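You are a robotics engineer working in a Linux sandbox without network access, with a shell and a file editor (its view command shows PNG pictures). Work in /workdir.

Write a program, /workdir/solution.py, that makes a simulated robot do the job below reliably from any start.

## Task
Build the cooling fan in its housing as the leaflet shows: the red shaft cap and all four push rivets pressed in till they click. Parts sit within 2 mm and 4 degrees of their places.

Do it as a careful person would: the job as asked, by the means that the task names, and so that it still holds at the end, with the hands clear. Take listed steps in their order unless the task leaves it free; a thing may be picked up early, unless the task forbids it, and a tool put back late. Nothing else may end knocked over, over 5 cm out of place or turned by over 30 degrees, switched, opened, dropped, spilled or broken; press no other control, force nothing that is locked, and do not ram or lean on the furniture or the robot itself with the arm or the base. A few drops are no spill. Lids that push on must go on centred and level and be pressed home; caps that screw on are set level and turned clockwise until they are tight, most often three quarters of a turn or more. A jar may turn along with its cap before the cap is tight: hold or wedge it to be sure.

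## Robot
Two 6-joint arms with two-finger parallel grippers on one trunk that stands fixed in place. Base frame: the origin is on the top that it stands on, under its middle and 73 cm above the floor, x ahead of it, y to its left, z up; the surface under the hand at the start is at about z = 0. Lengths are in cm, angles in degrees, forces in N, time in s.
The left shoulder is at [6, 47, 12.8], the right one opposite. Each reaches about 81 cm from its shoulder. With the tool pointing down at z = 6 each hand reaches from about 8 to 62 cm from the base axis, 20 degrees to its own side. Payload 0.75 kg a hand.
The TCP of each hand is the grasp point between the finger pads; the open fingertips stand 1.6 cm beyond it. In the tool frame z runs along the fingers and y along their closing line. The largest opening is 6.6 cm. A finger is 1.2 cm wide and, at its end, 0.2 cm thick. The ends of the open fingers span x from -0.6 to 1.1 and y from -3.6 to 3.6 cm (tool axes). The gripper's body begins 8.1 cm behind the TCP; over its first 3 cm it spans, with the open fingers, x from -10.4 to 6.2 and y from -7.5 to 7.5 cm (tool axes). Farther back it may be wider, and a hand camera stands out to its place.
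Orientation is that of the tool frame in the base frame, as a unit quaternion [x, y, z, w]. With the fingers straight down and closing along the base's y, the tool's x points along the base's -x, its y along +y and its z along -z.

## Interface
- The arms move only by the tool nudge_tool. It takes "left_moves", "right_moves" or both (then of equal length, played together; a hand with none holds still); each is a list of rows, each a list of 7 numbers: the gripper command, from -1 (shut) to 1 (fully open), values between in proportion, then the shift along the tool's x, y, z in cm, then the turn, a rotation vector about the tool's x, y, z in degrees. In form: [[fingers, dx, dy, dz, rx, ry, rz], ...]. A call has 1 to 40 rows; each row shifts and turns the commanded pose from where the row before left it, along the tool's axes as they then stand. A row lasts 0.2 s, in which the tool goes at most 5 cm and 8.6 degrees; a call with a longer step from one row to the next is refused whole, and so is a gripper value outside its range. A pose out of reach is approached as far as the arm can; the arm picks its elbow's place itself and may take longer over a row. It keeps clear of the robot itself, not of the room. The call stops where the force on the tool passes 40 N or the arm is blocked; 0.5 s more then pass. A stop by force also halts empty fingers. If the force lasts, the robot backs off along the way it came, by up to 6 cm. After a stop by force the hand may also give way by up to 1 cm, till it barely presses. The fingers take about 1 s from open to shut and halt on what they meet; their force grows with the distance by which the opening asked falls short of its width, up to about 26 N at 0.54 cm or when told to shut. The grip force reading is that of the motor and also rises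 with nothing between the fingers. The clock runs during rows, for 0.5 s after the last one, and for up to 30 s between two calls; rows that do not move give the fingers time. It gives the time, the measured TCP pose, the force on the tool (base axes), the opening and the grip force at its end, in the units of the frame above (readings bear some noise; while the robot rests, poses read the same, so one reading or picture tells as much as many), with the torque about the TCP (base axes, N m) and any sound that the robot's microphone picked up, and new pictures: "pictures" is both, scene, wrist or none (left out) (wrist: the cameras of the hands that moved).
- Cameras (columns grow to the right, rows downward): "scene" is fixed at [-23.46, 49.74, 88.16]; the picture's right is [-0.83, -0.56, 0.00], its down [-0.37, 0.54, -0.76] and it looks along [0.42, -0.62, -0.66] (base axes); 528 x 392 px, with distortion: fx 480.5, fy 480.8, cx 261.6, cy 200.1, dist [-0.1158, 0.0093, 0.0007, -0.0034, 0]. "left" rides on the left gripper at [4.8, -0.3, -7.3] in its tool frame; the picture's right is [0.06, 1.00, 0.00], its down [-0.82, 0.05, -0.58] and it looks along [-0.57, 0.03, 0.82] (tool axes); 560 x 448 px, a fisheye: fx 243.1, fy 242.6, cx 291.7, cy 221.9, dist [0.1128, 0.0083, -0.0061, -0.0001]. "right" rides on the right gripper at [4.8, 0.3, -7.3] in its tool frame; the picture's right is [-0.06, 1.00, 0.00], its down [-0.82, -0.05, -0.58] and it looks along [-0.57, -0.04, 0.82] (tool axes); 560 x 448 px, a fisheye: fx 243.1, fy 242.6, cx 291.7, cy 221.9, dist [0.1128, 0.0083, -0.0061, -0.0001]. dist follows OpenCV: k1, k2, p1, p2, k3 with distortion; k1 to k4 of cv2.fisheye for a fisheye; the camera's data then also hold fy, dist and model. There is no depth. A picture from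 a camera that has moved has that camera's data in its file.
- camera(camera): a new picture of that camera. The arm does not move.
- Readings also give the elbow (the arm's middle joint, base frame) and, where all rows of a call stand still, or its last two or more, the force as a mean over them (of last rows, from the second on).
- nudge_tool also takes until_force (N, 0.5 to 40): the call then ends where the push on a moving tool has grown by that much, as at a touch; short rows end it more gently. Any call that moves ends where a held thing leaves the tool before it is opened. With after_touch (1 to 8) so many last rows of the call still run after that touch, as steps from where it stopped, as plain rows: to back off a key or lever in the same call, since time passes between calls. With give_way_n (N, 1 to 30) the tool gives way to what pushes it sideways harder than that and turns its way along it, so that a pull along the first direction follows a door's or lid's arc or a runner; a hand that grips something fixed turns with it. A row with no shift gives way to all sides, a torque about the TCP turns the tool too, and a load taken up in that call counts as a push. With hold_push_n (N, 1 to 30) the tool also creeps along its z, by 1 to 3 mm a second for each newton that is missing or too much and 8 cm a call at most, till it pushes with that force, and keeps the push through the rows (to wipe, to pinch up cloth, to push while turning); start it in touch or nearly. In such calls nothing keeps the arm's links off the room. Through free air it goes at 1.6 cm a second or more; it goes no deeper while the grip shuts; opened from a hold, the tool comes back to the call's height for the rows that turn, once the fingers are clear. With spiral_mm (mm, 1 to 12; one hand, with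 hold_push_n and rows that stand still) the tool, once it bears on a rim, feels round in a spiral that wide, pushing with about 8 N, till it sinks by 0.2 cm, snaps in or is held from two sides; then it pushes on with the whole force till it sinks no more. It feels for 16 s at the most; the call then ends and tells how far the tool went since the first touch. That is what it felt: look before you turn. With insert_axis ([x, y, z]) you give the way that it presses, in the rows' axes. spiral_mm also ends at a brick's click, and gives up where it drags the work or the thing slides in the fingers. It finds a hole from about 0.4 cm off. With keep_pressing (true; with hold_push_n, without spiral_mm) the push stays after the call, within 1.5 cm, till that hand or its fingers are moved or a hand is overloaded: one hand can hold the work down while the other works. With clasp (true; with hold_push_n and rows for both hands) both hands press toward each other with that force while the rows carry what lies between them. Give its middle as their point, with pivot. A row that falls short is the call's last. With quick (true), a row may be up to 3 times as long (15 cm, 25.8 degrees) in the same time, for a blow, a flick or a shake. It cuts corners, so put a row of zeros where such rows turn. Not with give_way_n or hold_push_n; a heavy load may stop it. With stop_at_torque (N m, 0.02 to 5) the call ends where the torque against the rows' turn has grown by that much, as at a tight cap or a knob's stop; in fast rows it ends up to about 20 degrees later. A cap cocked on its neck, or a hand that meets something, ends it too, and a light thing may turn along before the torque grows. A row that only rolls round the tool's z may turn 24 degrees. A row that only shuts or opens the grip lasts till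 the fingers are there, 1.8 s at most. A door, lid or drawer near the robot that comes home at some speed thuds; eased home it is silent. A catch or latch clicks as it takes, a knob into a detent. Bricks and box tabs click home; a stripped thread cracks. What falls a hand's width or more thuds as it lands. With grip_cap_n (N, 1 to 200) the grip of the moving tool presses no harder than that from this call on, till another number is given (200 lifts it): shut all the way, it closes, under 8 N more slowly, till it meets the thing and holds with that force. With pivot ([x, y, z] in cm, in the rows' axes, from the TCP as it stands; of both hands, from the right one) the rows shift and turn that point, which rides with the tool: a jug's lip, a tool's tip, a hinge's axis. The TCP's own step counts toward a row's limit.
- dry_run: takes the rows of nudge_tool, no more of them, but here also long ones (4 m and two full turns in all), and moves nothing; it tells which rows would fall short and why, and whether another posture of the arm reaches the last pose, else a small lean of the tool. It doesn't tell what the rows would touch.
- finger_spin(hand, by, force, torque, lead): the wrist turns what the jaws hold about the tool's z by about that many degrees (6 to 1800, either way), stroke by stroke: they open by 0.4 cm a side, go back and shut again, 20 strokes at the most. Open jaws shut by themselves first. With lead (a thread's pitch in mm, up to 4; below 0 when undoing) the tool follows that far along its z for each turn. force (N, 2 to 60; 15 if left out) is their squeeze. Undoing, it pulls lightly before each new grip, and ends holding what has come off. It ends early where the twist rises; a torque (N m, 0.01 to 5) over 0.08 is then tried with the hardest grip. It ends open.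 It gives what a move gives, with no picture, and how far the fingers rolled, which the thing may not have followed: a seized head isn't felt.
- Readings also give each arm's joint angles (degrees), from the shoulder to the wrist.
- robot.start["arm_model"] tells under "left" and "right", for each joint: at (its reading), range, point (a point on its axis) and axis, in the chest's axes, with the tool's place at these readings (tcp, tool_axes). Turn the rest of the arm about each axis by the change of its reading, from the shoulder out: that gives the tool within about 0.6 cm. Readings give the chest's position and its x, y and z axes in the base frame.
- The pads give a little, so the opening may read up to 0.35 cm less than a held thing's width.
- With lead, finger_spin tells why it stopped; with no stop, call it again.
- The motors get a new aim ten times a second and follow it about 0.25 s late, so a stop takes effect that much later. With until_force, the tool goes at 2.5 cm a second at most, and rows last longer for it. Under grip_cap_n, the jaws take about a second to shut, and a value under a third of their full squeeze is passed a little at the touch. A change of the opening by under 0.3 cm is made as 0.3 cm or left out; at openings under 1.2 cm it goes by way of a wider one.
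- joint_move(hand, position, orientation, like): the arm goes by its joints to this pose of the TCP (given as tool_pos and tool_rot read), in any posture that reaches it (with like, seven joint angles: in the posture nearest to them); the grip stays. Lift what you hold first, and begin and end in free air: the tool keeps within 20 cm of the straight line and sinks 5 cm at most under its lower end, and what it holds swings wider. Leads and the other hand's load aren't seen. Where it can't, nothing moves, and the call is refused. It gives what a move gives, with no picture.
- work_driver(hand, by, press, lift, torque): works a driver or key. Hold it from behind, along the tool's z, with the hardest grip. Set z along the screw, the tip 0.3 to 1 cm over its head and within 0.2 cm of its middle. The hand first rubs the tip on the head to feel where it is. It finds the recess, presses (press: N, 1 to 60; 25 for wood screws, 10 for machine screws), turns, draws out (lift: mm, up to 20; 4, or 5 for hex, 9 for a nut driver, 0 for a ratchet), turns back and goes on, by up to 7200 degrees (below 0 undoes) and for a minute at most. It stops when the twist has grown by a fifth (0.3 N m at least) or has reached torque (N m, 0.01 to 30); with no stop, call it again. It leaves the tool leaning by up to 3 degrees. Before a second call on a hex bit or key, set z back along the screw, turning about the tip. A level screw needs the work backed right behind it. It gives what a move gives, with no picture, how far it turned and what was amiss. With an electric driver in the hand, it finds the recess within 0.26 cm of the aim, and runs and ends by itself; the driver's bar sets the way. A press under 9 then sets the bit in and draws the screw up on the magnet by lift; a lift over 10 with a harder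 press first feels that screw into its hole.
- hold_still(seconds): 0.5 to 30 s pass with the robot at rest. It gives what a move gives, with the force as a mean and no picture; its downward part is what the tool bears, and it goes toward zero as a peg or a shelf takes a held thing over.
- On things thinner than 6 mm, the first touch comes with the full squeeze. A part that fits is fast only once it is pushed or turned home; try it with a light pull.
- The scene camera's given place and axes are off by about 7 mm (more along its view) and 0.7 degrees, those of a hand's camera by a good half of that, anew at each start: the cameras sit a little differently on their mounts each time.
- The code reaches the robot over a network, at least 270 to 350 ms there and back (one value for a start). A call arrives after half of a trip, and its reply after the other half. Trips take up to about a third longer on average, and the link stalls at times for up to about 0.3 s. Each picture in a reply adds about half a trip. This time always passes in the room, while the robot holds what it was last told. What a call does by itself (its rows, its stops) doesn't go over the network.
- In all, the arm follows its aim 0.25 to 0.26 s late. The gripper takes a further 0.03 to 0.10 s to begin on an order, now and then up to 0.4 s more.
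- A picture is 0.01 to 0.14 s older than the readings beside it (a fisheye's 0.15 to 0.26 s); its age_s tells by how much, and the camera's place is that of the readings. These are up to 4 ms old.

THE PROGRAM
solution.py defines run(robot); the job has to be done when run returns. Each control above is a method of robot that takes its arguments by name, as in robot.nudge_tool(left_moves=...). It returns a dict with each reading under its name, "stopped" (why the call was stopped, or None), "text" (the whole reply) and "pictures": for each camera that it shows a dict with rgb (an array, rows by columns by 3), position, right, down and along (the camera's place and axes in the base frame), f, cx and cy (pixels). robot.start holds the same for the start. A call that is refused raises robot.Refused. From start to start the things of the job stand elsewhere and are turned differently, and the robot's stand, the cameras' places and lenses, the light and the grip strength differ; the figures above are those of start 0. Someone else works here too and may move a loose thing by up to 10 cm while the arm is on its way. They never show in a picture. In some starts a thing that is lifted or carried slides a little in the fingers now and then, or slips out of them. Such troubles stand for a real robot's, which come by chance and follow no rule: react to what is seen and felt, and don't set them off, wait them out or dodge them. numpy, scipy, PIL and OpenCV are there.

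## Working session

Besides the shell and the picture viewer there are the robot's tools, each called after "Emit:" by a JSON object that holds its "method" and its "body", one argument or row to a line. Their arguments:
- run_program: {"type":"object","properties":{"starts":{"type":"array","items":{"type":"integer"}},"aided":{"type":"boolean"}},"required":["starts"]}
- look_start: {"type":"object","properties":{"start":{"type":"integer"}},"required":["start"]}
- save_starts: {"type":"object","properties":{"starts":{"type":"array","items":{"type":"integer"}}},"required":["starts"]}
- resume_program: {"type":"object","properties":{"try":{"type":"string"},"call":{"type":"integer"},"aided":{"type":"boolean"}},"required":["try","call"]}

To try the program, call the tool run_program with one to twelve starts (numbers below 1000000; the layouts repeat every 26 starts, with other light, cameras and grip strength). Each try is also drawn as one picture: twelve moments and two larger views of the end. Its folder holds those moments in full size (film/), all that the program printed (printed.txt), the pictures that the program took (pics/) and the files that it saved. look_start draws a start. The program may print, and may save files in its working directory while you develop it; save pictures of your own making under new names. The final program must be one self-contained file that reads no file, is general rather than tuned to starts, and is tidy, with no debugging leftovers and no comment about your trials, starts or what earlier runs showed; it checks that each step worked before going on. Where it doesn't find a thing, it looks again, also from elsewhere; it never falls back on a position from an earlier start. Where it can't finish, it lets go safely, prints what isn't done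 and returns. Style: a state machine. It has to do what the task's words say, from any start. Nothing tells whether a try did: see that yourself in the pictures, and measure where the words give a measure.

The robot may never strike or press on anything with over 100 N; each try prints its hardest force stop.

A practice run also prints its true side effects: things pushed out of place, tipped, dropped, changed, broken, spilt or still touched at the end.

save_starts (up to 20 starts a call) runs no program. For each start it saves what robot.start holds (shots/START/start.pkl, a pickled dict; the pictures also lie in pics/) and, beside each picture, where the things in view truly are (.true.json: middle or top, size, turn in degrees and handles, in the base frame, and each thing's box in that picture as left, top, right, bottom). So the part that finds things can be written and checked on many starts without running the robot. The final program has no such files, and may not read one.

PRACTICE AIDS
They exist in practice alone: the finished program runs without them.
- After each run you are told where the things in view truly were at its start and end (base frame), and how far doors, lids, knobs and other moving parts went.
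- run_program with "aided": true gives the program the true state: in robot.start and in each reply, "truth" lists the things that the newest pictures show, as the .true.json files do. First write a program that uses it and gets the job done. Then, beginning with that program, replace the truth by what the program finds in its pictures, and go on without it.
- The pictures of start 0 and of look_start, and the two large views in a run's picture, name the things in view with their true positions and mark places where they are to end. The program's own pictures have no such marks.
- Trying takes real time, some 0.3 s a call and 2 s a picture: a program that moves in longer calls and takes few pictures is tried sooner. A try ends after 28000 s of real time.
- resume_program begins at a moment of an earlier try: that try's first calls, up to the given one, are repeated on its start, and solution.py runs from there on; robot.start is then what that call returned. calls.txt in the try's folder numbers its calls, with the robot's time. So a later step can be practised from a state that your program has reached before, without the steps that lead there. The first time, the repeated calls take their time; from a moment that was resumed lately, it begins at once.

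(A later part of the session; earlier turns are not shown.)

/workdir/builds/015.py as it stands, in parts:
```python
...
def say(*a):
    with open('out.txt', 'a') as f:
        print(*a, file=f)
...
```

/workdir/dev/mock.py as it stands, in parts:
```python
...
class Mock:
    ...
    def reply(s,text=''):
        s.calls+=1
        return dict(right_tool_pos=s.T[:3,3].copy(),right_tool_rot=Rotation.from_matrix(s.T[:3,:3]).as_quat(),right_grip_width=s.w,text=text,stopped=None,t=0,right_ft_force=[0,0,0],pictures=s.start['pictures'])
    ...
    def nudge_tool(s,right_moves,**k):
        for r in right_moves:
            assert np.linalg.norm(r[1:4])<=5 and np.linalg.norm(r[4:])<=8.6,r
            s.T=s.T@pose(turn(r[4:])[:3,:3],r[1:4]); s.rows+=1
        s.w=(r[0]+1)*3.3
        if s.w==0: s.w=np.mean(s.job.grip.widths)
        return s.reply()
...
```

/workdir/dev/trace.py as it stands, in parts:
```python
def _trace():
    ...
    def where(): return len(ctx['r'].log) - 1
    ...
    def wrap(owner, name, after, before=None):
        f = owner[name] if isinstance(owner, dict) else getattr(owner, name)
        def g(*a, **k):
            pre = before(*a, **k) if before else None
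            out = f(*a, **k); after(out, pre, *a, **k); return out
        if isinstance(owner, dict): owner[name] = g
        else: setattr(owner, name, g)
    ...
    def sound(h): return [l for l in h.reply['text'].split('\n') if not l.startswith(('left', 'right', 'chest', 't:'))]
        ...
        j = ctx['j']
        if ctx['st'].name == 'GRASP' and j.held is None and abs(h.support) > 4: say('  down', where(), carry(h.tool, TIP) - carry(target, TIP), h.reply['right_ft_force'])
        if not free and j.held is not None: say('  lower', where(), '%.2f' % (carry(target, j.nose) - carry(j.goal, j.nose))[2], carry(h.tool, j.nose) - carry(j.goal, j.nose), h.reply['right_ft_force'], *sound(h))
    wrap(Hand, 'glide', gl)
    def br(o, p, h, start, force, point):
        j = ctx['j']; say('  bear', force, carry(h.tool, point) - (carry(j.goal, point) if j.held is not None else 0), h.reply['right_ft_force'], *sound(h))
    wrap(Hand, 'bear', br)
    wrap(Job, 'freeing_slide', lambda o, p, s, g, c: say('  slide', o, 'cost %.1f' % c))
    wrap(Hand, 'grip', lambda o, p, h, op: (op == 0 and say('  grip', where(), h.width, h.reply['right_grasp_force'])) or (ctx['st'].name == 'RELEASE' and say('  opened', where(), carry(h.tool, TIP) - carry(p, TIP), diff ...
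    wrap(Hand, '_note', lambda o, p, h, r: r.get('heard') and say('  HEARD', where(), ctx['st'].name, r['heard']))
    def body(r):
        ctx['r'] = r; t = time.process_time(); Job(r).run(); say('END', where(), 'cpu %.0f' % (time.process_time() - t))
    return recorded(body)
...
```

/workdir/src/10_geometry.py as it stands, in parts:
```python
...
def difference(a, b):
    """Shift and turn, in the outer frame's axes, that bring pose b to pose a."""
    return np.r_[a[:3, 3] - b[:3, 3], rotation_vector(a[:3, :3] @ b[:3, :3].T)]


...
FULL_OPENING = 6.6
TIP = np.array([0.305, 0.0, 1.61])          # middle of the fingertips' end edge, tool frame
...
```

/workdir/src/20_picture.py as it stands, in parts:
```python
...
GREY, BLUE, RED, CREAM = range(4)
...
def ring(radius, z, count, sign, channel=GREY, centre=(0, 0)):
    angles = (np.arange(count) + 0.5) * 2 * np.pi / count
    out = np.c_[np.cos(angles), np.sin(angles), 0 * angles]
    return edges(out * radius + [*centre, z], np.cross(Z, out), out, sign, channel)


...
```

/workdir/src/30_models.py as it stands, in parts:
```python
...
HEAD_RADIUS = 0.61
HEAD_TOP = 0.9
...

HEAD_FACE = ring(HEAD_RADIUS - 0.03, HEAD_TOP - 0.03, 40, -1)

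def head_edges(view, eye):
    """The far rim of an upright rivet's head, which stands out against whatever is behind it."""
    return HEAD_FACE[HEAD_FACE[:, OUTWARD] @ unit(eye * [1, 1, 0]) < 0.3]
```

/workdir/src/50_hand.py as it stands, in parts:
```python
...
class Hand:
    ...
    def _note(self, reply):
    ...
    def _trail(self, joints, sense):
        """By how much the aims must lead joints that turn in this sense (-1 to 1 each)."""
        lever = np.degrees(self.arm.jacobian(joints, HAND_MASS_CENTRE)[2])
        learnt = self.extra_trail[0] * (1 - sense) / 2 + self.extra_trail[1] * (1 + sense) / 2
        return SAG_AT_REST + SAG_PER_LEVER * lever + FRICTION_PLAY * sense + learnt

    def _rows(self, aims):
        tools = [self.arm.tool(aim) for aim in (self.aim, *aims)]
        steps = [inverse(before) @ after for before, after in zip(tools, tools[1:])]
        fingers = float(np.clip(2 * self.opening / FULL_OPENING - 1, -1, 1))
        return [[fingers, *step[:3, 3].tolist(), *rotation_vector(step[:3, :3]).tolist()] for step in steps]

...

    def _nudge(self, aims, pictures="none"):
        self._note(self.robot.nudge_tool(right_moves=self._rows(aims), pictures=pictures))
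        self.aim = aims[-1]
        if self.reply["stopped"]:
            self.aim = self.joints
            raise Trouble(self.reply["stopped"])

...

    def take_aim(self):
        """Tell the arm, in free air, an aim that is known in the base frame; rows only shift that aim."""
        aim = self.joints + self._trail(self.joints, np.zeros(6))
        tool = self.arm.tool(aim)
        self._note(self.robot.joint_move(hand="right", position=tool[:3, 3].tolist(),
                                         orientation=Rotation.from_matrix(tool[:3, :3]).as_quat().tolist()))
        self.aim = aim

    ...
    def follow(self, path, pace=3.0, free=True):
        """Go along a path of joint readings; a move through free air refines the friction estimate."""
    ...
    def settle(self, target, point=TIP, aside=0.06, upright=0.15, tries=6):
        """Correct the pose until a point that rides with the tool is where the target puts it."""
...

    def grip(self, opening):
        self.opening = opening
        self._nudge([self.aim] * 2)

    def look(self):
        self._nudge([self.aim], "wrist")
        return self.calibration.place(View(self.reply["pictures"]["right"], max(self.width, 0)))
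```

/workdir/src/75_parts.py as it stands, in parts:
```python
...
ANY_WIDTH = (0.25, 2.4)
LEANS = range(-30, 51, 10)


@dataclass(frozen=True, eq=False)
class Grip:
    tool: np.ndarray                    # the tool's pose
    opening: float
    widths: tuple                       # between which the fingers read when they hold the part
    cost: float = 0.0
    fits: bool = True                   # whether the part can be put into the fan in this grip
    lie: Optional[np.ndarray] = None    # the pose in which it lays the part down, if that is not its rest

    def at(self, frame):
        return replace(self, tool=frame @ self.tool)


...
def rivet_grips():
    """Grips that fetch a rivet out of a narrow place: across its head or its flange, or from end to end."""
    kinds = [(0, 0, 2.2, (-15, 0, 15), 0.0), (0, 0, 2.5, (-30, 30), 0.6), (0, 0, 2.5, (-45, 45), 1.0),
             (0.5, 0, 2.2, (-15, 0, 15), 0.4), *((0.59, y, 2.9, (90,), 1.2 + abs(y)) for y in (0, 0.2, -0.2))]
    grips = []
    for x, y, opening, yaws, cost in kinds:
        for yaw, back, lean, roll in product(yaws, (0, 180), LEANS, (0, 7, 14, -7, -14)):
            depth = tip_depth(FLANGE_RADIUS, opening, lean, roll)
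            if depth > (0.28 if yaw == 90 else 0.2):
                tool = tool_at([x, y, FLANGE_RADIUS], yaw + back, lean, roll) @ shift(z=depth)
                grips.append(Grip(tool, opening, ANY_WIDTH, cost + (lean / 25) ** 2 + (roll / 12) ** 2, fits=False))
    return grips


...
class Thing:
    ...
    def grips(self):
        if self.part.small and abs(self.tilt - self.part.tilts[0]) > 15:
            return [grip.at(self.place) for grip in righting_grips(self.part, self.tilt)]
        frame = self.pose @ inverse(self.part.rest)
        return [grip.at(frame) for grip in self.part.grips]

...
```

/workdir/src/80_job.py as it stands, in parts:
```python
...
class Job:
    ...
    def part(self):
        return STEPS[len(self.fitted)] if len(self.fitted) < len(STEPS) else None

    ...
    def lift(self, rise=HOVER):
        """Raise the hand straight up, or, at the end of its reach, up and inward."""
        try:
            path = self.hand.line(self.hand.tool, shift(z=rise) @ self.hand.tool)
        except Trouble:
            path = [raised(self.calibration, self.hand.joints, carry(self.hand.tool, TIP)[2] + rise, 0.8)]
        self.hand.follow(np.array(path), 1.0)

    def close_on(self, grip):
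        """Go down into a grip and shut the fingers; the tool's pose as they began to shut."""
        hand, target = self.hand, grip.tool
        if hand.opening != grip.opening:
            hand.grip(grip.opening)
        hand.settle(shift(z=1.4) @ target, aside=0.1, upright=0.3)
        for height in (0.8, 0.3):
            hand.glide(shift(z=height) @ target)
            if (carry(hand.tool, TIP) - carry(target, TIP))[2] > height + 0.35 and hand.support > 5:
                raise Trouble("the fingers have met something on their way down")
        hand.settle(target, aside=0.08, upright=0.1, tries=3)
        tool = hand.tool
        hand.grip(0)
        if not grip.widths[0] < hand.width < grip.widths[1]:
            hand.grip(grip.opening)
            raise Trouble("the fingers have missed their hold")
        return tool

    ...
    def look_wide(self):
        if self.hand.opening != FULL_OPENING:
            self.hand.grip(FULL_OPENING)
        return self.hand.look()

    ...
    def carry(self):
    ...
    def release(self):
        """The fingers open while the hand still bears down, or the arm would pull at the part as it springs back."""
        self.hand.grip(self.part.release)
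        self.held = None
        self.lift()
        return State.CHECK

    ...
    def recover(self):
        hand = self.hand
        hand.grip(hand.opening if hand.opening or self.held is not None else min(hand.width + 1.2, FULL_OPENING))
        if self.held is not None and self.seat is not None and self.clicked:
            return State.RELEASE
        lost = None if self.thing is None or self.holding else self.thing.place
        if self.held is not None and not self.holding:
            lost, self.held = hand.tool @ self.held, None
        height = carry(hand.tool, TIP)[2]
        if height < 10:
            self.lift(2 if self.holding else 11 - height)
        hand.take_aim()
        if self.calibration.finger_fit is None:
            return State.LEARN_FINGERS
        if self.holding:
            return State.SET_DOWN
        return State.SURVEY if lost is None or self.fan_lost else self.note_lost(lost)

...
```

```bash
cd /workdir && python - <<'E'
import re
def sub(fn,a,b):
    s=open(fn).read(); assert s.count(a)==1,(fn,a,s.count(a)); open(fn,'w').write(s.replace(a,b))
sub('src/30_models.py','HEAD_FACE = ring(HEAD_RADIUS - 0.03, HEAD_TOP - 0.03, 40, -1)',
    'HEAD_FACE = np.vstack([ring(HEAD_RADIUS - 0.03, HEAD_TOP - 0.03, 40, sign, CREAM) for sign in (-1, 0)])')
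sub('src/30_models.py','"""The far rim of an upright rivet\'s head, which stands out against whatever is behind it."""',
    '"""The far rim of an upright rivet\'s head; mostly, but not always, it is lighter than what lies behind it."""')
h='src/50_hand.py'
sub(h,'''    def _nudge(self, aims, pictures="none"):
        self._note(self.robot.nudge_tool(right_moves=self._rows(aims), pictures=pictures))
''','''    def _nudge(self, aims, pictures="none", **options):
        self._note(self.robot.nudge_tool(right_moves=self._rows(aims), pictures=pictures, **options))
''')
sub(h,'''    def take_aim(self):
        """Tell the arm, in free air, an aim that is known in the base frame; rows only shift that aim."""
        aim = self.joints + self._trail(self.joints, np.zeros(6))
''','''    def take_aim(self):
        """Aim the arm, in the base frame, at where it stands. Rows only shift an aim, which a contact may alter."""
        aim = self.joints + self._trail(self.joints, np.zeros(6))
''')
sub(h,'''    def grip(self, opening):
        self.opening = opening
        self._nudge([self.aim] * 2)
''','''    def grip(self, opening, **options):
        self.opening = opening
        self._nudge([self.aim] * 2, **options)
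''')
p='src/75_parts.py'
sub(p,'''    lie: Optional[np.ndarray] = None    # the pose in which it lays the part down, if that is not its rest
''','''    lie: Optional[np.ndarray] = None    # the pose in which it lays the part down, if that is not its rest
    squeeze: float = FULL_SQUEEZE
''')
sub(p,'''LEANS = range(-30, 51, 10)
''','''LEANS = range(-30, 51, 10)
FULL_SQUEEZE, SOFT_SQUEEZE = 200, 9
''')
sub(p,'''or from end to end."""''','''or, softly, from end to end."""''')
sub(p,'''                grips.append(Grip(tool, opening, ANY_WIDTH, cost + (lean / 25) ** 2 + (roll / 12) ** 2, fits=False))
''','''                grips.append(Grip(tool, opening, ANY_WIDTH, cost + (lean / 25) ** 2 + (roll / 12) ** 2, fits=False,
                                  squeeze=SOFT_SQUEEZE if yaw == 90 else FULL_SQUEEZE))
''')
j='src/80_job.py'
sub(j,'''        self.hand.follow(np.array(path), 1.0)

''','''        self.hand.follow(np.array(path), 1.0)
        self.hand.take_aim()

''')
sub(j,'''        hand.grip(0)
        if not grip.widths''','''        hand.grip(0, grip_cap_n=grip.squeeze)
        if not grip.widths''')
sub(j,'''        """The fingers open while the hand still bears down, or the arm would pull at the part as it springs back."""
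        self.hand.grip(self.part.release)
        self.held = None
        self.lift()
''','''        """The grip eases while the hand still bears down, or the arm would pull at the part as it springs back."""
        hand, self.held = self.hand, None
        if self.part.small:
            hand.grip(hand.width + 0.35)
            hand.take_aim()
        hand.grip(self.part.release)
        self.lift()
''')
sub(j,'''            self.lift(2 if self.holding else 11 - height)
        hand.take_aim()
''','''            self.lift(2 if self.holding else 11 - height)
        else:
            hand.take_aim()
''')
t='dev/trace.py'
sub(t,"wrap(Hand, 'grip', lambda o, p, h, op: (","wrap(Hand, 'take_aim', lambda o, p, h: (ctx['st'].name == 'RELEASE' or np.abs(difference(h.tool, p)[:3]).max() > .15) and say('  aimed', where(), carry(h.tool, TIP) - carry(p, TIP), difference(h.tool, p)[3:], h.reply['right_ft_force'], *sound(h)), lambda h: h.tool)\n    wrap(Hand, 'grip', lambda o, p, h, op, **k: (")
sub(t,"lambda h, op: h.tool)","lambda h, op, **k: h.tool)")
E
grep -n "grip" dev/faults.py dev/mock.py | head -20; grep -h "settled" runs/024_*/out.txt | python -c "
import sys,re,numpy as np
A=np.array([[float(x) for x in re.findall(r'-?\d+\.?\d*',l)] for l in sys.stdin]); d=np.hypot(A[:,1],A[:,2]); print(len(A),np.percentile(d,[50,90,97,99,100]), np.sort(d)[-16:])"
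```

```text
dev/mock.py:12:        return dict(right_tool_pos=s.T[:3,3].copy(),right_tool_rot=Rotation.from_matrix(s.T[:3,:3]).as_quat(),right_grip_width=s.w,text=text,stopped=None,t=0,right_ft_force=[0,0,0],pictures=s.start['pictures'])
dev/mock.py:20:        if s.w==0: s.w=np.mean(s.job.grip.widths)
dev/mock.py:46:        g=s.grip; room=clearance(g.tool[None],g.opening,s.solids())[0]
307 [0.06       0.13817737 0.53193749 0.9389109  1.12378824] [0.21095023 0.22022716 0.25612497 0.31575307 0.32388269 0.46669048
 0.54626001 0.60811183 0.69814039 0.70724819 0.70830784 0.73552702
 0.95189285 0.9749359  1.01828287 1.12378824]
```

```bash
cd /workdir && python - <<'E'
def sub(fn,a,b):
    s=open(fn).read(); assert s.count(a)==1,(fn,a,s.count(a)); open(fn,'w').write(s.replace(a,b))
h='src/50_hand.py'; j='src/80_job.py'
sub(h,'''    def look(self):
''','''    def open(self, opening):
        if opening != self.opening:
            self.grip(opening)

    def look(self):
''')
sub(j,'''        if hand.opening != grip.opening:
            hand.grip(grip.opening)
        hand.settle(''','''        hand.open(grip.opening)
        hand.settle(''')
sub(j,'''        if self.hand.opening != FULL_OPENING:
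            self.hand.grip(FULL_OPENING)
''','''        self.hand.open(FULL_OPENING)
''')
sub(j,'''        if self.part.small:
            hand.grip(hand.width + 0.35)
            hand.take_aim()
        hand.grip(self.part.release)
        self.lift()
''','''        hand.grip(hand.width + 0.35 if self.part.small else self.part.release)
        hand.take_aim()
        self.lift()
        hand.open(self.part.release)
''')
E
python build.py recorder trace && python dev/mock.py 0 2>&1 | tail -5
```

```text
2251 lines
The fan is built.
0 359 1538 6s ro:0.0 >0.1 ca:0.8 >0.2 gu:0.0 >-0.7 ri[15,0.0,l0]0.1 riL0.0 >0.4 ri[15,-0.0,l7]0.4 riL0.0 >0.7 ri[0,-0.1,l10]0.2 riL0.0 >0.4 ri[15,-0.0,l0]0.0 riL0.0 >0.6
```

Emit:
{"method": "run_program", "body": {
  "starts": [6,94,7,8,10,12,15,16],
  "aided": true
}}

```text
start 6: the program ran to its end; ended at 728 s after 431 calls; force stops 0; side effects: none; picture: runs/025_start6/film.png
truly, at the start (base frame, cm): fan housing middle [37.0, -10.9, 2.1], turned 92.0 degrees; fan rotor middle [35.8, -26.5, 1.2], turned -83.0 degrees; finger guard middle [27.7, -45.0, 1.4], turned 154.0 degrees; shaft cap middle [41.4, -39.4, 0.6], turned 128.0 degrees; push rivet middle [14.4, -11.5, 0.7], turned 101.0 degrees; push rivet middle [18.0, -16.1, 0.7], turned -130.0 degrees; push rivet middle [44.7, -1.3, 0.7], turned -35.0 degrees; board transformer middle [34.0, 6.2, 2.9], turned 0.0 degrees; terminal block middle [27.0, 6.2, 2.0], turned -90.0 degrees; cartridge fuse middle [27.5, 12.8, 1.7], turned -90.0 degrees; finned rectifier middle [42.0, 6.3, 3.0], turned 0.0 degrees; grey parts pad middle [35.0, 9.5, 1.1], turned -90.0 degrees; cartridge fuse middle [33.5, 12.8, 1.7], turned -90.0 degrees; control card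 middle [41.5, 12.9, 3.2], turned 180.0 degrees; rivet rack middle [24.0, -14.0, 0.8], turned -90.0 degrees; cooling fan leaflet middle [59.8, -28.1, 13.3], turned -90.0 degrees
truly, at the end (base frame, cm): fan housing middle [36.8, -11.2, 2.1], turned 94.0 degrees; fan rotor middle [36.8, -11.3, 2.2], turned -68.0 degrees; finger guard middle [36.8, -11.2, 4.9], turned -176.0 degrees; shaft cap middle [36.8, -11.2, 4.0], turned 161.0 degrees; push rivet middle [42.4, -16.1, 4.0], turned -60.0 degrees; push rivet middle [41.7, -5.7, 4.0], turned 131.0 degrees; push rivet middle [31.9, -16.8, 4.0], turned -33.0 degrees; push rivet middle [31.2, -6.4, 4.0], turned -52.0 degrees; cooling fan leaflet middle [59.8, -28.1, 13.3], turned -90.0 degrees; pink parts pad middle [35.0, 50.5, 0.6], turned -90.0 degrees; power board leaflet middle [62.4, 30.0, 13.3], turned -90.0 degrees; control card middle [41.5, 12.9, 3.2], turned 180.0 degrees; cartridge fuse middle [33.5, 12.8, 1.7], turned -90.0 degrees; cartridge fuse middle [27.5, 12.8, 1.7], turned -90.0 degrees; rivet rack middle [24.0, -14.0, 0.8], turned -90.0 degrees; grey parts pad middle [35.0, 9.5, 1.1], turned -90.0 degrees
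CHECK: the push rivet is not home
The fan is built.

start 94: the program ran to its end; ended at 864 s after 485 calls; force stops 0; side effects: none; picture: runs/025_start94/film.png
truly, at the start (base frame, cm): fan housing middle [34.8, -5.1, 2.1], turned -68.0 degrees; fan rotor middle [36.0, -22.2, 1.2], turned -88.0 degrees; finger guard middle [32.4, -37.7, 1.4], turned -56.0 degrees; shaft cap middle [10.5, -5.6, 0.6], turned 37.0 degrees; push rivet middle [13.8, -30.4, 0.7], turned 99.0 degrees; push rivet middle [11.2, -20.1, 0.7], turned -178.0 degrees; push rivet middle [23.1, -8.8, 0.7], turned -97.0 degrees; push rivet middle [15.0, -12.0, 0.7], turned 114.0 degrees; power board leaflet middle [57.4, 35.0, 13.3], turned -90.0 degrees; pink parts pad middle [30.0, 55.5, 0.6], turned -90.0 degrees; cooling fan leaflet middle [55.9, -29.9, 13.3], turned -86.0 degrees; control card middle [36.5, 17.9, 3.2], turned 180.0 degrees; cartridge fuse middle [28.5, 17.8, 1.7], turned -90.0 degrees; cartridge fuse middle [22.5, 17.8, 1.7], turned -90.0 degrees; finned rectifier middle [37.0, 11.3, 3.0], turned 0.0 degrees; grey parts pad middle [30.0, 14.5, 1.1], turned -90.0 degrees
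truly, at the end (base frame, cm): fan housing middle [34.4, -5.0, 2.1], turned -69.0 degrees; fan rotor middle [34.4, -5.1, 2.2], turned -65.0 degrees; finger guard middle [34.4, -5.0, 4.9], turned -69.0 degrees; shaft cap middle [34.4, -5.0, 4.0], turned 48.0 degrees; push rivet middle [27.6, -2.0, 4.0], turned -141.0 degrees; push rivet middle [31.4, -11.8, 4.0], turned 147.0 degrees; push rivet middle [41.2, -8.0, 4.0], turned -103.0 degrees; push rivet middle [37.4, 1.8, 4.0], turned 170.0 degrees; cooling fan leaflet middle [55.9, -29.9, 13.3], turned -86.0 degrees; power board leaflet middle [57.4, 35.0, 13.3], turned -90.0 degrees; pink parts pad middle [30.0, 55.5, 0.6], turned -90.0 degrees; control card middle [36.5, 17.9, 3.2], turned 180.0 degrees; cartridge fuse middle [28.5, 17.8, 1.7], turned -90.0 degrees; cartridge fuse middle [22.5, 17.8, 1.7], turned -90.0 degrees; finned rectifier middle [37.0, 11.3, 3.0], turned 0.0 degrees; grey parts pad middle [30.0, 14.5, 1.1], turned -90.0 degrees
The fan is built.

start 7: the program ran to its end; ended at 698 s after 414 calls; force stops 0; side effects: none; picture: runs/025_start7/film.png
truly, at the start (base frame, cm): fan housing middle [30.0, -7.2, 2.1], turned -99.0 degrees; fan rotor middle [31.1, -23.8, 1.2], turned -90.0 degrees; finger guard middle [30.1, -39.8, 1.4], turned 169.0 degrees; shaft cap middle [9.2, -22.6, 0.6], turned -138.0 degrees; push rivet middle [32.6, 3.7, 0.7], turned 151.0 degrees; push rivet middle [43.1, -29.1, 0.7], turned -109.0 degrees; push rivet middle [10.9, -30.6, 0.7], turned 10.0 degrees; push rivet middle [11.7, -26.3, 0.7], turned 8.0 degrees; pink parts pad middle [30.0, 55.5, 0.6], turned -90.0 degrees; power board leaflet middle [57.4, 35.0, 13.3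], turned -90.0 degrees; control card middle [36.5, 17.9, 3.2], turned 180.0 degrees; cartridge fuse middle [28.5, 17.8, 1.7], turned -90.0 degrees; cartridge fuse middle [22.5, 17.8, 1.7], turned -90.0 degrees; grey parts pad middle [30.0, 14.5, 1.1], turned -90.0 degrees; finned rectifier middle [37.0, 11.3, 3.0], turned 0.0 degrees; board transformer middle [29.0, 11.2, 2.9], turned 0.0 degrees
truly, at the end (base frame, cm): fan housing middle [30.0, -7.4, 2.1], turned -98.0 degrees; fan rotor middle [30.0, -7.4, 2.2], turned -95.0 degrees; finger guard middle [30.1, -7.4, 4.9], turned -98.0 degrees; shaft cap middle [30.0, -7.4, 4.0], turned -145.0 degrees; push rivet middle [25.6, -1.5, 4.0], turned -63.0 degrees; push rivet middle [36.0, -2.9, 4.0], turned -59.0 degrees; push rivet middle [34.5, -13.3, 4.0], turned -34.0 degrees; push rivet middle [24.1, -11.9, 4.0], turned -44.0 degrees; pink parts pad middle [30.0, 55.5, 0.6], turned -90.0 degrees; power board leaflet middle [57.4, 35.0, 13.3], turned -90.0 degrees; cooling fan leaflet middle [55.9, -18.9, 13.3], turned -89.0 degrees; control card middle [36.5, 17.9, 3.2], turned 180.0 degrees; cartridge fuse middle [28.5, 17.8, 1.7], turned -90.0 degrees; cartridge fuse middle [22.5, 17.8, 1.7], turned -90.0 degrees; grey parts pad middle [30.0, 14.5, 1.1], turned -90.0 degrees; finned rectifier middle [37.0, 11.3, 3.0], turned 0.0 degrees
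The fan is built.

start 8: the program ran to its end; ended at 778 s after 447 calls; force stops 0; side effects: none; picture: runs/025_start8/film.png
truly, at the start (base frame, cm): fan housing middle [37.6, -1.5, 2.1], turned 71.0 degrees; fan rotor middle [36.1, -21.9, 1.2], turned -93.0 degrees; finger guard middle [27.4, -38.0, 1.4], turned -101.0 degrees; shaft cap middle [42.5, -39.7, 0.6], turned 132.0 degrees; push rivet middle [25.8, -23.2, 0.7], turned -33.0 degrees; push rivet middle [23.6, -1.3, 0.7], turned 17.0 degrees; push rivet middle [17.8, -34.5, 0.7], turned 116.0 degrees; push rivet middle [23.6, -6.3, 0.7], turned -34.0 degrees; pink parts pad middle [30.0, 55.5, 0.6], turned -90.0 degrees; power board leaflet middle [57.4, 35.0, 13.3], turned -90.0 degrees; control card middle [36.5, 17.9, 3.2], turned 180.0 degrees; cartridge fuse middle [28.5, 17.8, 1.7], turned -90.0 degrees; cartridge fuse middle [22.5, 17.8, 1.7], turned -90.0 degrees; cooling fan leaflet middle [57.5, -23.4, 13.3], turned -89.0 degrees; grey parts pad middle [30.0, 14.5, 1.1], turned -90.0 degrees; finned rectifier middle [37.0, 11.3, 3.0], turned 0.0 degrees
truly, at the end (base frame, cm): fan housing middle [37.6, -2.4, 2.1], turned 72.0 degrees; fan rotor middle [37.6, -2.4, 2.2], turned -64.0 degrees; finger guard middle [37.6, -2.4, 4.9], turned 162.0 degrees; shaft cap middle [37.6, -2.4, 4.0], turned 142.0 degrees; push rivet middle [34.2, 4.2, 4.0], turned -45.0 degrees; push rivet middle [41.0, -9.0, 4.0], turned -76.0 degrees; push rivet middle [31.0, -5.8, 4.0], turned 177.0 degrees; push rivet middle [44.2, 1.0, 4.0], turned -144.0 degrees; pink parts pad middle [30.0, 55.5, 0.6], turned -90.0 degrees; power board leaflet middle [57.4, 35.0, 13.3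], turned -90.0 degrees; cooling fan leaflet middle [57.5, -23.4, 13.3], turned -89.0 degrees; control card middle [36.5, 17.9, 3.2], turned 180.0 degrees; cartridge fuse middle [28.5, 17.8, 1.7], turned -90.0 degrees; cartridge fuse middle [22.5, 17.8, 1.7], turned -90.0 degrees; grey parts pad middle [30.0, 14.5, 1.1], turned -90.0 degrees; finned rectifier middle [37.0, 11.3, 3.0], turned 0.0 degrees
The fan is built.

start 10: the program ran to its end; ended at 702 s after 408 calls; force stops 0; side effects: none; picture: runs/025_start10/film.png
truly, at the start (base frame, cm): fan housing middle [35.6, -5.4, 2.1], turned 89.0 degrees; fan rotor middle [39.2, -23.8, 1.2], turned -92.0 degrees; finger guard middle [32.0, -39.6, 1.4], turned 24.0 degrees; shaft cap middle [43.6, -37.1, 0.6], turned 116.0 degrees; push rivet middle [19.2, -2.2, 0.7], turned 148.0 degrees; push rivet middle [20.6, -27.4, 0.7], turned 137.0 degrees; push rivet middle [11.4, 1.1, 0.7], turned -43.0 degrees; push rivet middle [30.5, -18.0, 0.7], turned -52.0 degrees; board transformer middle [34.0, 11.2, 2.9], turned 0.0 degrees; finned rectifier middle [42.0, 11.3, 3.0], turned 0.0 degrees; terminal block middle [27.0, 11.2, 2.0], turned -90.0 degrees; grey parts pad middle [35.0, 14.5, 1.1], turned -90.0 degrees; control card middle [41.5, 17.9, 3.2], turned 180.0 degrees; cartridge fuse middle [33.5, 17.8, 1.7], turned -90.0 degrees; cartridge fuse middle [27.5, 17.8, 1.7], turned -90.0 degrees; rivet rack middle [24.0, -9.0, 0.8], turned -90.0 degrees
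truly, at the end (base frame, cm): fan housing middle [35.6, -5.9, 2.1], turned 86.0 degrees; fan rotor middle [35.6, -5.9, 2.2], turned -61.0 degrees; finger guard middle [35.6, -5.9, 4.9], turned -4.0 degrees; shaft cap middle [35.6, -5.9, 4.0], turned -158.0 degrees; push rivet middle [30.7, -0.3, 4.0], turned -157.0 degrees; push rivet middle [30.0, -10.8, 4.0], turned 144.0 degrees; push rivet middle [40.4, -11.5, 4.0], turned -48.0 degrees; push rivet middle [41.2, -1.0, 4.0], turned -86.0 degrees; cooling fan leaflet middle [58.0, -27.3, 13.3], turned -89.0 degrees; pink parts pad middle [35.0, 55.5, 0.6], turned -90.0 degrees; control card middle [41.5, 17.9, 3.2], turned 180.0 degrees; power board leaflet middle [62.4, 35.0, 13.3], turned -90.0 degrees; cartridge fuse middle [33.5, 17.8, 1.7], turned -90.0 degrees; cartridge fuse middle [27.5, 17.8, 1.7], turned -90.0 degrees; grey parts pad middle [35.0, 14.5, 1.1], turned -90.0 degrees; board transformer middle [34.0, 11.2, 2.9], turned 0.0 degrees
The fan is built.

start 12: the program ran to its end; ended at 1497 s after 904 calls; force stops 53, the hardest at 46 N; side effects: fan guard is still touched; fan rivet3 is still touched; picture: runs/025_start12/film.png
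truly, at the start (base frame, cm): fan housing middle [36.8, -3.4, 2.1], turned -161.0 degrees; fan rotor middle [31.3, -18.4, 1.2], turned -89.0 degrees; finger guard middle [37.8, -40.6, 1.4], turned -145.0 degrees; shaft cap middle [6.9, -23.5, 0.6], turned 83.0 degrees; push rivet middle [9.8, -11.6, 0.7], turned -39.0 degrees; push rivet middle [35.5, -26.6, 0.7], turned -13.0 degrees; push rivet middle [13.3, -26.3, 0.7], turned 172.0 degrees; push rivet middle [26.3, 1.7, 0.7], turned 104.0 degrees; power board leaflet middle [57.4, 35.0, 13.3], turned -90.0 degrees; pink parts pad middle [30.0, 55.5, 0.6], turned -90.0 degrees; cooling fan leaflet middle [57.4, -22.0, 13.3], turned -90.0 degrees; control card middle [36.5, 17.9, 3.2], turned 180.0 degrees; cartridge fuse middle [28.5, 17.8, 1.7], turned -90.0 degrees; rivet rack middle [19.0, -9.0, 0.8], turned -90.0 degrees; cartridge fuse middle [22.5, 17.8, 1.7], turned -90.0 degrees; finned rectifier middle [37.0, 11.3, 3.0], turned 0.0 degrees
truly, at the end (base frame, cm): fan housing middle [38.4, -22.3, 2.1], turned -167.0 degrees; fan rotor middle [38.4, -22.4, 2.2], turned -76.0 degrees; finger guard middle [38.5, -22.4, 4.9], turned -167.0 degrees; push rivet middle [12.5, -37.9, 1.1], turned -95.0 degrees; push rivet middle [42.3, -16.0, 4.0], turned -112.0 degrees; push rivet middle [44.8, -26.2, 4.0], turned 154.0 degrees; push rivet middle [32.1, -18.5, 4.0], turned -148.0 degrees; cooling fan leaflet middle [57.4, -22.0, 13.3], turned -90.0 degrees; power board leaflet middle [57.4, 35.0, 13.3], turned -90.0 degrees; rivet rack middle [19.0, -9.0, 0.8], turned -90.0 degrees; pink parts pad middle [30.0, 55.5, 0.6], turned -90.0 degrees; finned rectifier middle [37.0, 11.3, 3.0], turned 0.0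 degrees; control card middle [36.5, 17.9, 3.2], turned 180.0 degrees; board transformer middle [29.0, 11.2, 2.9], turned 0.0 degrees; cartridge fuse middle [28.5, 17.8, 1.7], turned -90.0 degrees; grey parts pad middle [30.0, 14.5, 1.1], turned -90.0 degrees
ings are from after the stop); the commanded pose is now the measured one
SET_DOWN: stopped in row 6 (right hand): the force on the tool passed its limit at 40 N (the readings are from after the stop); the commanded pose is now the measured one
SET_DOWN: stopped in row 7 (right hand): the force on the tool passed its limit at 40 N (the readings are from after the stop); the commanded pose is now the measured one
SET_DOWN: stopped in row 3 (right hand): the force on the tool passed its limit at 40 N (the readings are from after the stop); the commanded pose is now the measured one
SET_DOWN: stopped in row 3 (right hand): the force on the tool passed its limit at 40 N (the readings are from after the stop); the commanded pose is now the measured one
SET_DOWN: stopped in row 7 (right hand): the force on the tool passed its limit at 45 N (the readings are from after the stop); the commanded pose is now the measured one
SET_DOWN: stopped in row 6 (right hand): the force on the tool passed its limit at 42 N (the readings are from after the stop); the commanded pose is now the measured one
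SET_DOWN: stopped in row 7 (right hand): the force on the tool passed its limit at 43 N (the readings are from after the stop); the commanded pose is now the measured one
SET_DOWN: stopped in row 3 (right hand): the force on the tool passed its limit at 40 N (the readings are from after the stop); the commanded pose is now the measured one
SET_DOWN: stopped in row 7 (right hand): the force on the tool passed its limit at 40 N (the readings are from after the stop); the commanded pose is now the measured one
SET_DOWN: stopped in row 6 (right hand): the force on the tool passed its limit at 43 N (the readings are from after the stop); the commanded pose is now the measured one
SET_DOWN: stopped in row 3 (right hand): the force on the tool passed its limit at 40 N (the readings are from after the stop); the commanded pose is now the measured one
SET_DOWN: stopped in row 3 (right hand): the force on the tool passed its limit at 40 N (the readings are from after the stop); the commanded pose is now the measured one
SET_DOWN: stopped in row 6 (right hand): the force on the tool passed its limit at 42 N (the readings are from after the stop); the commanded pose is now the measured one
FINISH: stopped in row 6 (right hand): the force on the tool passed its limit at 44 N (the readings are from after the stop); the commanded pose is now the measured one
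Not done: 1 of the 4 push rivets.

start 15: the program ran to its end; ended at 1180 s after 628 calls; force stops 0; side effects: none; picture: runs/025_start15/film.png
truly, at the start (base frame, cm): fan housing middle [36.0, -4.4, 2.1], turned -51.0 degrees; fan rotor middle [35.6, -21.6, 1.2], turned -71.0 degrees; finger guard middle [30.0, -36.5, 1.4], turned -90.0 degrees; shaft cap middle [21.4, -45.4, 0.6], turned -65.0 degrees; push rivet middle [6.7, -28.9, 0.7], turned -152.0 degrees; push rivet middle [23.5, -21.5, 0.7], turned -24.0 degrees; push rivet middle [18.2, 5.5, 0.7], turned 136.0 degrees; push rivet middle [24.2, -5.7, 0.7], turned 79.0 degrees; pink parts pad middle [30.0, 55.5, 0.6], turned -90.0 degrees; power board leaflet middle [57.4, 35.0, 13.3], turned -90.0 degrees; control card middle [36.5, 17.9, 3.2], turned 180.0 degrees; cartridge fuse middle [28.5, 17.8, 1.7], turned -90.0 degrees; cartridge fuse middle [22.5, 17.8, 1.7], turned -90.0 degrees; grey parts pad middle [30.0, 14.5, 1.1], turned -90.0 degrees; finned rectifier middle [37.0, 11.3, 3.0], turned 0.0 degrees; cooling fan leaflet middle [57.1, -23.5, 13.3], turned -91.0 degrees
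truly, at the end (base frame, cm): fan housing middle [35.6, -4.8, 2.1], turned -49.0 degrees; fan rotor middle [35.6, -4.7, 2.2], turned -47.0 degrees; finger guard middle [35.5, -4.8, 4.9], turned -49.0 degrees; shaft cap middle [35.6, -4.8, 4.0], turned 66.0 degrees; push rivet middle [35.1, -12.2, 4.0], turned 163.0 degrees; push rivet middle [43.0, -5.3, 4.0], turned -74.0 degrees; push rivet middle [28.2, -4.3, 4.0], turned -160.0 degrees; push rivet middle [36.1, 2.6, 4.0], turned 165.0 degrees; pink parts pad middle [30.0, 55.5, 0.6], turned -90.0 degrees; power board leaflet middle [57.4, 35.0, 13.3], turned -90.0 degrees; cooling fan leaflet middle [57.1, -23.5, 13.3], turned -91.0 degrees; control card middle [36.5, 17.9, 3.2], turned 180.0 degrees; cartridge fuse middle [28.5, 17.8, 1.7], turned -90.0 degrees; cartridge fuse middle [22.5, 17.8, 1.7], turned -90.0 degrees; grey parts pad middle [30.0, 14.5, 1.1], turned -90.0 degrees; finned rectifier middle [37.0, 11.3, 3.0], turned 0.0 degrees
CHECK: the finger guard is not home
CHECK: the push rivet is not home
PUSH_HOME: the push rivet does not click
PUSH_HOME: the push rivet does not click
The fan is built.

start 16: the program ran to its end; ended at 654 s after 384 calls; force stops 0; side effects: none; picture: runs/025_start16/film.png
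truly, at the start (base frame, cm): fan housing middle [34.8, -5.1, 2.1], turned -68.0 degrees; fan rotor middle [36.0, -22.2, 1.2], turned -88.0 degrees; finger guard middle [32.4, -37.7, 1.4], turned -56.0 degrees; shaft cap middle [10.5, -5.6, 0.6], turned 37.0 degrees; push rivet middle [13.8, -30.4, 0.7], turned 99.0 degrees; push rivet middle [11.2, -20.1, 0.7], turned -178.0 degrees; push rivet middle [23.1, -8.8, 0.7], turned -97.0 degrees; push rivet middle [15.0, -12.0, 0.7], turned 114.0 degrees; pink parts pad middle [30.0, 55.5, 0.6], turned -90.0 degrees; power board leaflet middle [57.4, 35.0, 13.3], turned -90.0 degrees; control card middle [36.5, 17.9, 3.2], turned 180.0 degrees; cartridge fuse middle [28.5, 17.8, 1.7], turned -90.0 degrees; cooling fan leaflet middle [55.9, -29.9, 13.3], turned -86.0 degrees; cartridge fuse middle [22.5, 17.8, 1.7], turned -90.0 degrees; grey parts pad middle [30.0, 14.5, 1.1], turned -90.0 degrees; finned rectifier middle [37.0, 11.3, 3.0], turned 0.0 degrees
truly, at the end (base frame, cm): fan housing middle [34.5, -5.6, 2.1], turned -69.0 degrees; fan rotor middle [34.5, -5.6, 2.2], turned -67.0 degrees; finger guard middle [34.6, -5.6, 4.9], turned -69.0 degrees; shaft cap middle [34.5, -5.6, 4.0], turned 12.0 degrees; push rivet middle [27.7, -2.5, 4.0], turned -147.0 degrees; push rivet middle [31.5, -12.4, 4.0], turned 163.0 degrees; push rivet middle [41.3, -8.7, 4.0], turned 138.0 degrees; push rivet middle [37.6, 1.2, 4.0], turned 170.0 degrees; cooling fan leaflet middle [55.9, -29.9, 13.3], turned -86.0 degrees; pink parts pad middle [30.0, 55.5, 0.6], turned -90.0 degrees; power board leaflet middle [57.4, 35.0, 13.3], turned -90.0 degrees; control card middle [36.5, 17.9, 3.2], turned 180.0 degrees;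 cartridge fuse middle [28.5, 17.8, 1.7], turned -90.0 degrees; cartridge fuse middle [22.5, 17.8, 1.7], turned -90.0 degrees; grey parts pad middle [30.0, 14.5, 1.1], turned -90.0 degrees; finned rectifier middle [37.0, 11.3, 3.0], turned 0.0 degrees
The fan is built.
```

```bash
cd /workdir && python dev/summ.py 025 | grep -v dry_run | cut -c1-260 | awk '!/passed its limit/ || n++<3'; grep -n "TROUBLE" runs/025_start12/out.txt | head -5
```

```text
025_start6 END 431 cpu 22 The fan is built. {'PUSH_HOME': 1} snap 12,9,6,3,12 a_cap 0.98 a_gua 0.91 a_riv 0.77 a_rot 0.87 c_cap 1.00 c_gua 0.82 c_hea 0.62 c_hub 0.93 fan 0.77 fanN 16.00 held 0.65
     heard s s s s PUSH_HOME:snap
025_start7 END 414 cpu 21 The fan is built. {} snap 9,6,9,6,3 a_cap 0.98 a_gua 0.94 a_riv 0.82 a_rot 0.85 c_cap 1.00 c_gua 0.94 c_hea 0.67 c_hub 0.95 fan 0.80 fanN 20.00 held 0.67
     heard s s s s s
025_start8 END 447 cpu 32 The fan is built. {'SEEK': 1} snap 9,9,12,6,6 a_cap 0.00 a_gua 0.97 a_riv 0.83 a_rot 0.90 c_cap 0.98 c_gua 0.84 c_hea 0.71 c_hub 0.95 fan 0.72 fanN 9.00 held 0.52
     heard s s s s s
025_start10 END 408 cpu 21 The fan is built. {} snap 9,9,6,19,6 a_cap 0.91 a_gua 0.87 a_riv 0.81 a_rot 0.81 c_cap 0.93 c_gua 0.81 c_hea 0.74 c_hub 0.88 fan 0.74 fanN 7.00 held 0.58
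     heard s s s s s
025_start12 END 904 cpu 158 Not done: 1 of the 4 push rivets. {'SURVEY': 2, 'SEEK': 4, 'ALIGN': 6, 'RECOVER': 52} snap 6,12,6,12 a_cap 0.84 a_gua 0.88 a_riv 0.69 a_rot 0.87 c_cap 1.00 c_gua 0.83 c_hea 0.71 c_hub 0.88 fan 0.73 fanN 14.00 held 0.54
     heard s s s CARRY:thud s RECOVER:pop SET_DOWN:snap SET_DOWN:pop SET_DOWN:snap SET_DOWN:pop SET_DOWN:snap
       !! TROUBLE 301 stopped in row 23 (right hand): the held thing left the tool; the comm | width 0.0 | ['heard: thud', 'stopped in row 23 (right hand): the held']
       !! TROUBLE 521 stopped in row 7 (right hand): the force on the tool passed its limit  | width 1.18 | ['stops so far: 1, the hardest at 42 N', 'stopped in row 7 (right hand): the force']
       !! TROUBLE 529 stopped in row 7 (right hand): the force on the tool passed its limit  | width 1.18 | ['stops so far: 2, the hardest at 42 N', 'stopped in row 7 (right hand): the force']
       !! TROUBLE 537 stopped in row 6 (right hand): the force on the tool passed its limit  | width 1.18 | ['stops so far: 3, the hardest at 42 N', 'stopped in row 6 (right hand): the force']
025_start15 END 628 cpu 133 The fan is built. {'SEEK': 3, 'ALIGN': 10, 'PUSH_HOME': 3} snap 6,9,9,9,6 a_cap 0.89 a_gua 0.92 a_riv 0.70 a_rot 0.90 c_cap 0.95 c_gua 0.91 c_hea 0.70 c_hub 0.95 fan 0.74 fanN 19.00 held 0.67
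     heard s PUSH_HOME:snap s s s
025_start16 END 384 cpu 21 The fan is built. {} snap 6,6,6,6,6 a_cap 1.00 a_gua 0.86 a_riv 0.75 a_rot 0.86 c_cap 1.00 c_gua 0.82 c_hea 0.71 c_hub 0.90 fan 0.67 fanN 9.00 held 0.54
     heard s s s s s
025_start94 END 485 cpu 31 The fan is built. {'SEEK': 1, 'ALIGN': 8} snap 9,9,6,9,6 a_cap 0.00 a_gua 0.91 a_riv 0.69 a_rot 0.91 c_cap 1.00 c_gua 0.84 c_hea 0.75 c_hub 0.88 fan 0.70 fanN 12.00 held 0.58
     heard s s s s s
262:  !! TROUBLE 301 stopped in row 23 (right hand): the held thing left the tool; the comm | width 0.0 | ['heard: thud', 'stopped in row 23 (right hand): the held']
401:  !! TROUBLE 521 stopped in row 7 (right hand): the force on the tool passed its limit  | width 1.18 | ['stops so far: 1, the hardest at 42 N', 'stopped in row 7 (right hand): the force']
420:  !! TROUBLE 529 stopped in row 7 (right hand): the force on the tool passed its limit  | width 1.18 | ['stops so far: 2, the hardest at 42 N', 'stopped in row 7 (right hand): the force']
427:  !! TROUBLE 537 stopped in row 6 (right hand): the force on the tool passed its limit  | width 1.18 | ['stops so far: 3, the hardest at 42 N', 'stopped in row 6 (right hand): the force']
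441:  !! TROUBLE 545 stopped in row 6 (right hand): the force on the tool passed its limit  | width 1.18 | ['stops so far: 4, the hardest at 42 N', 'stopped in row 6 (right hand): the force']
```

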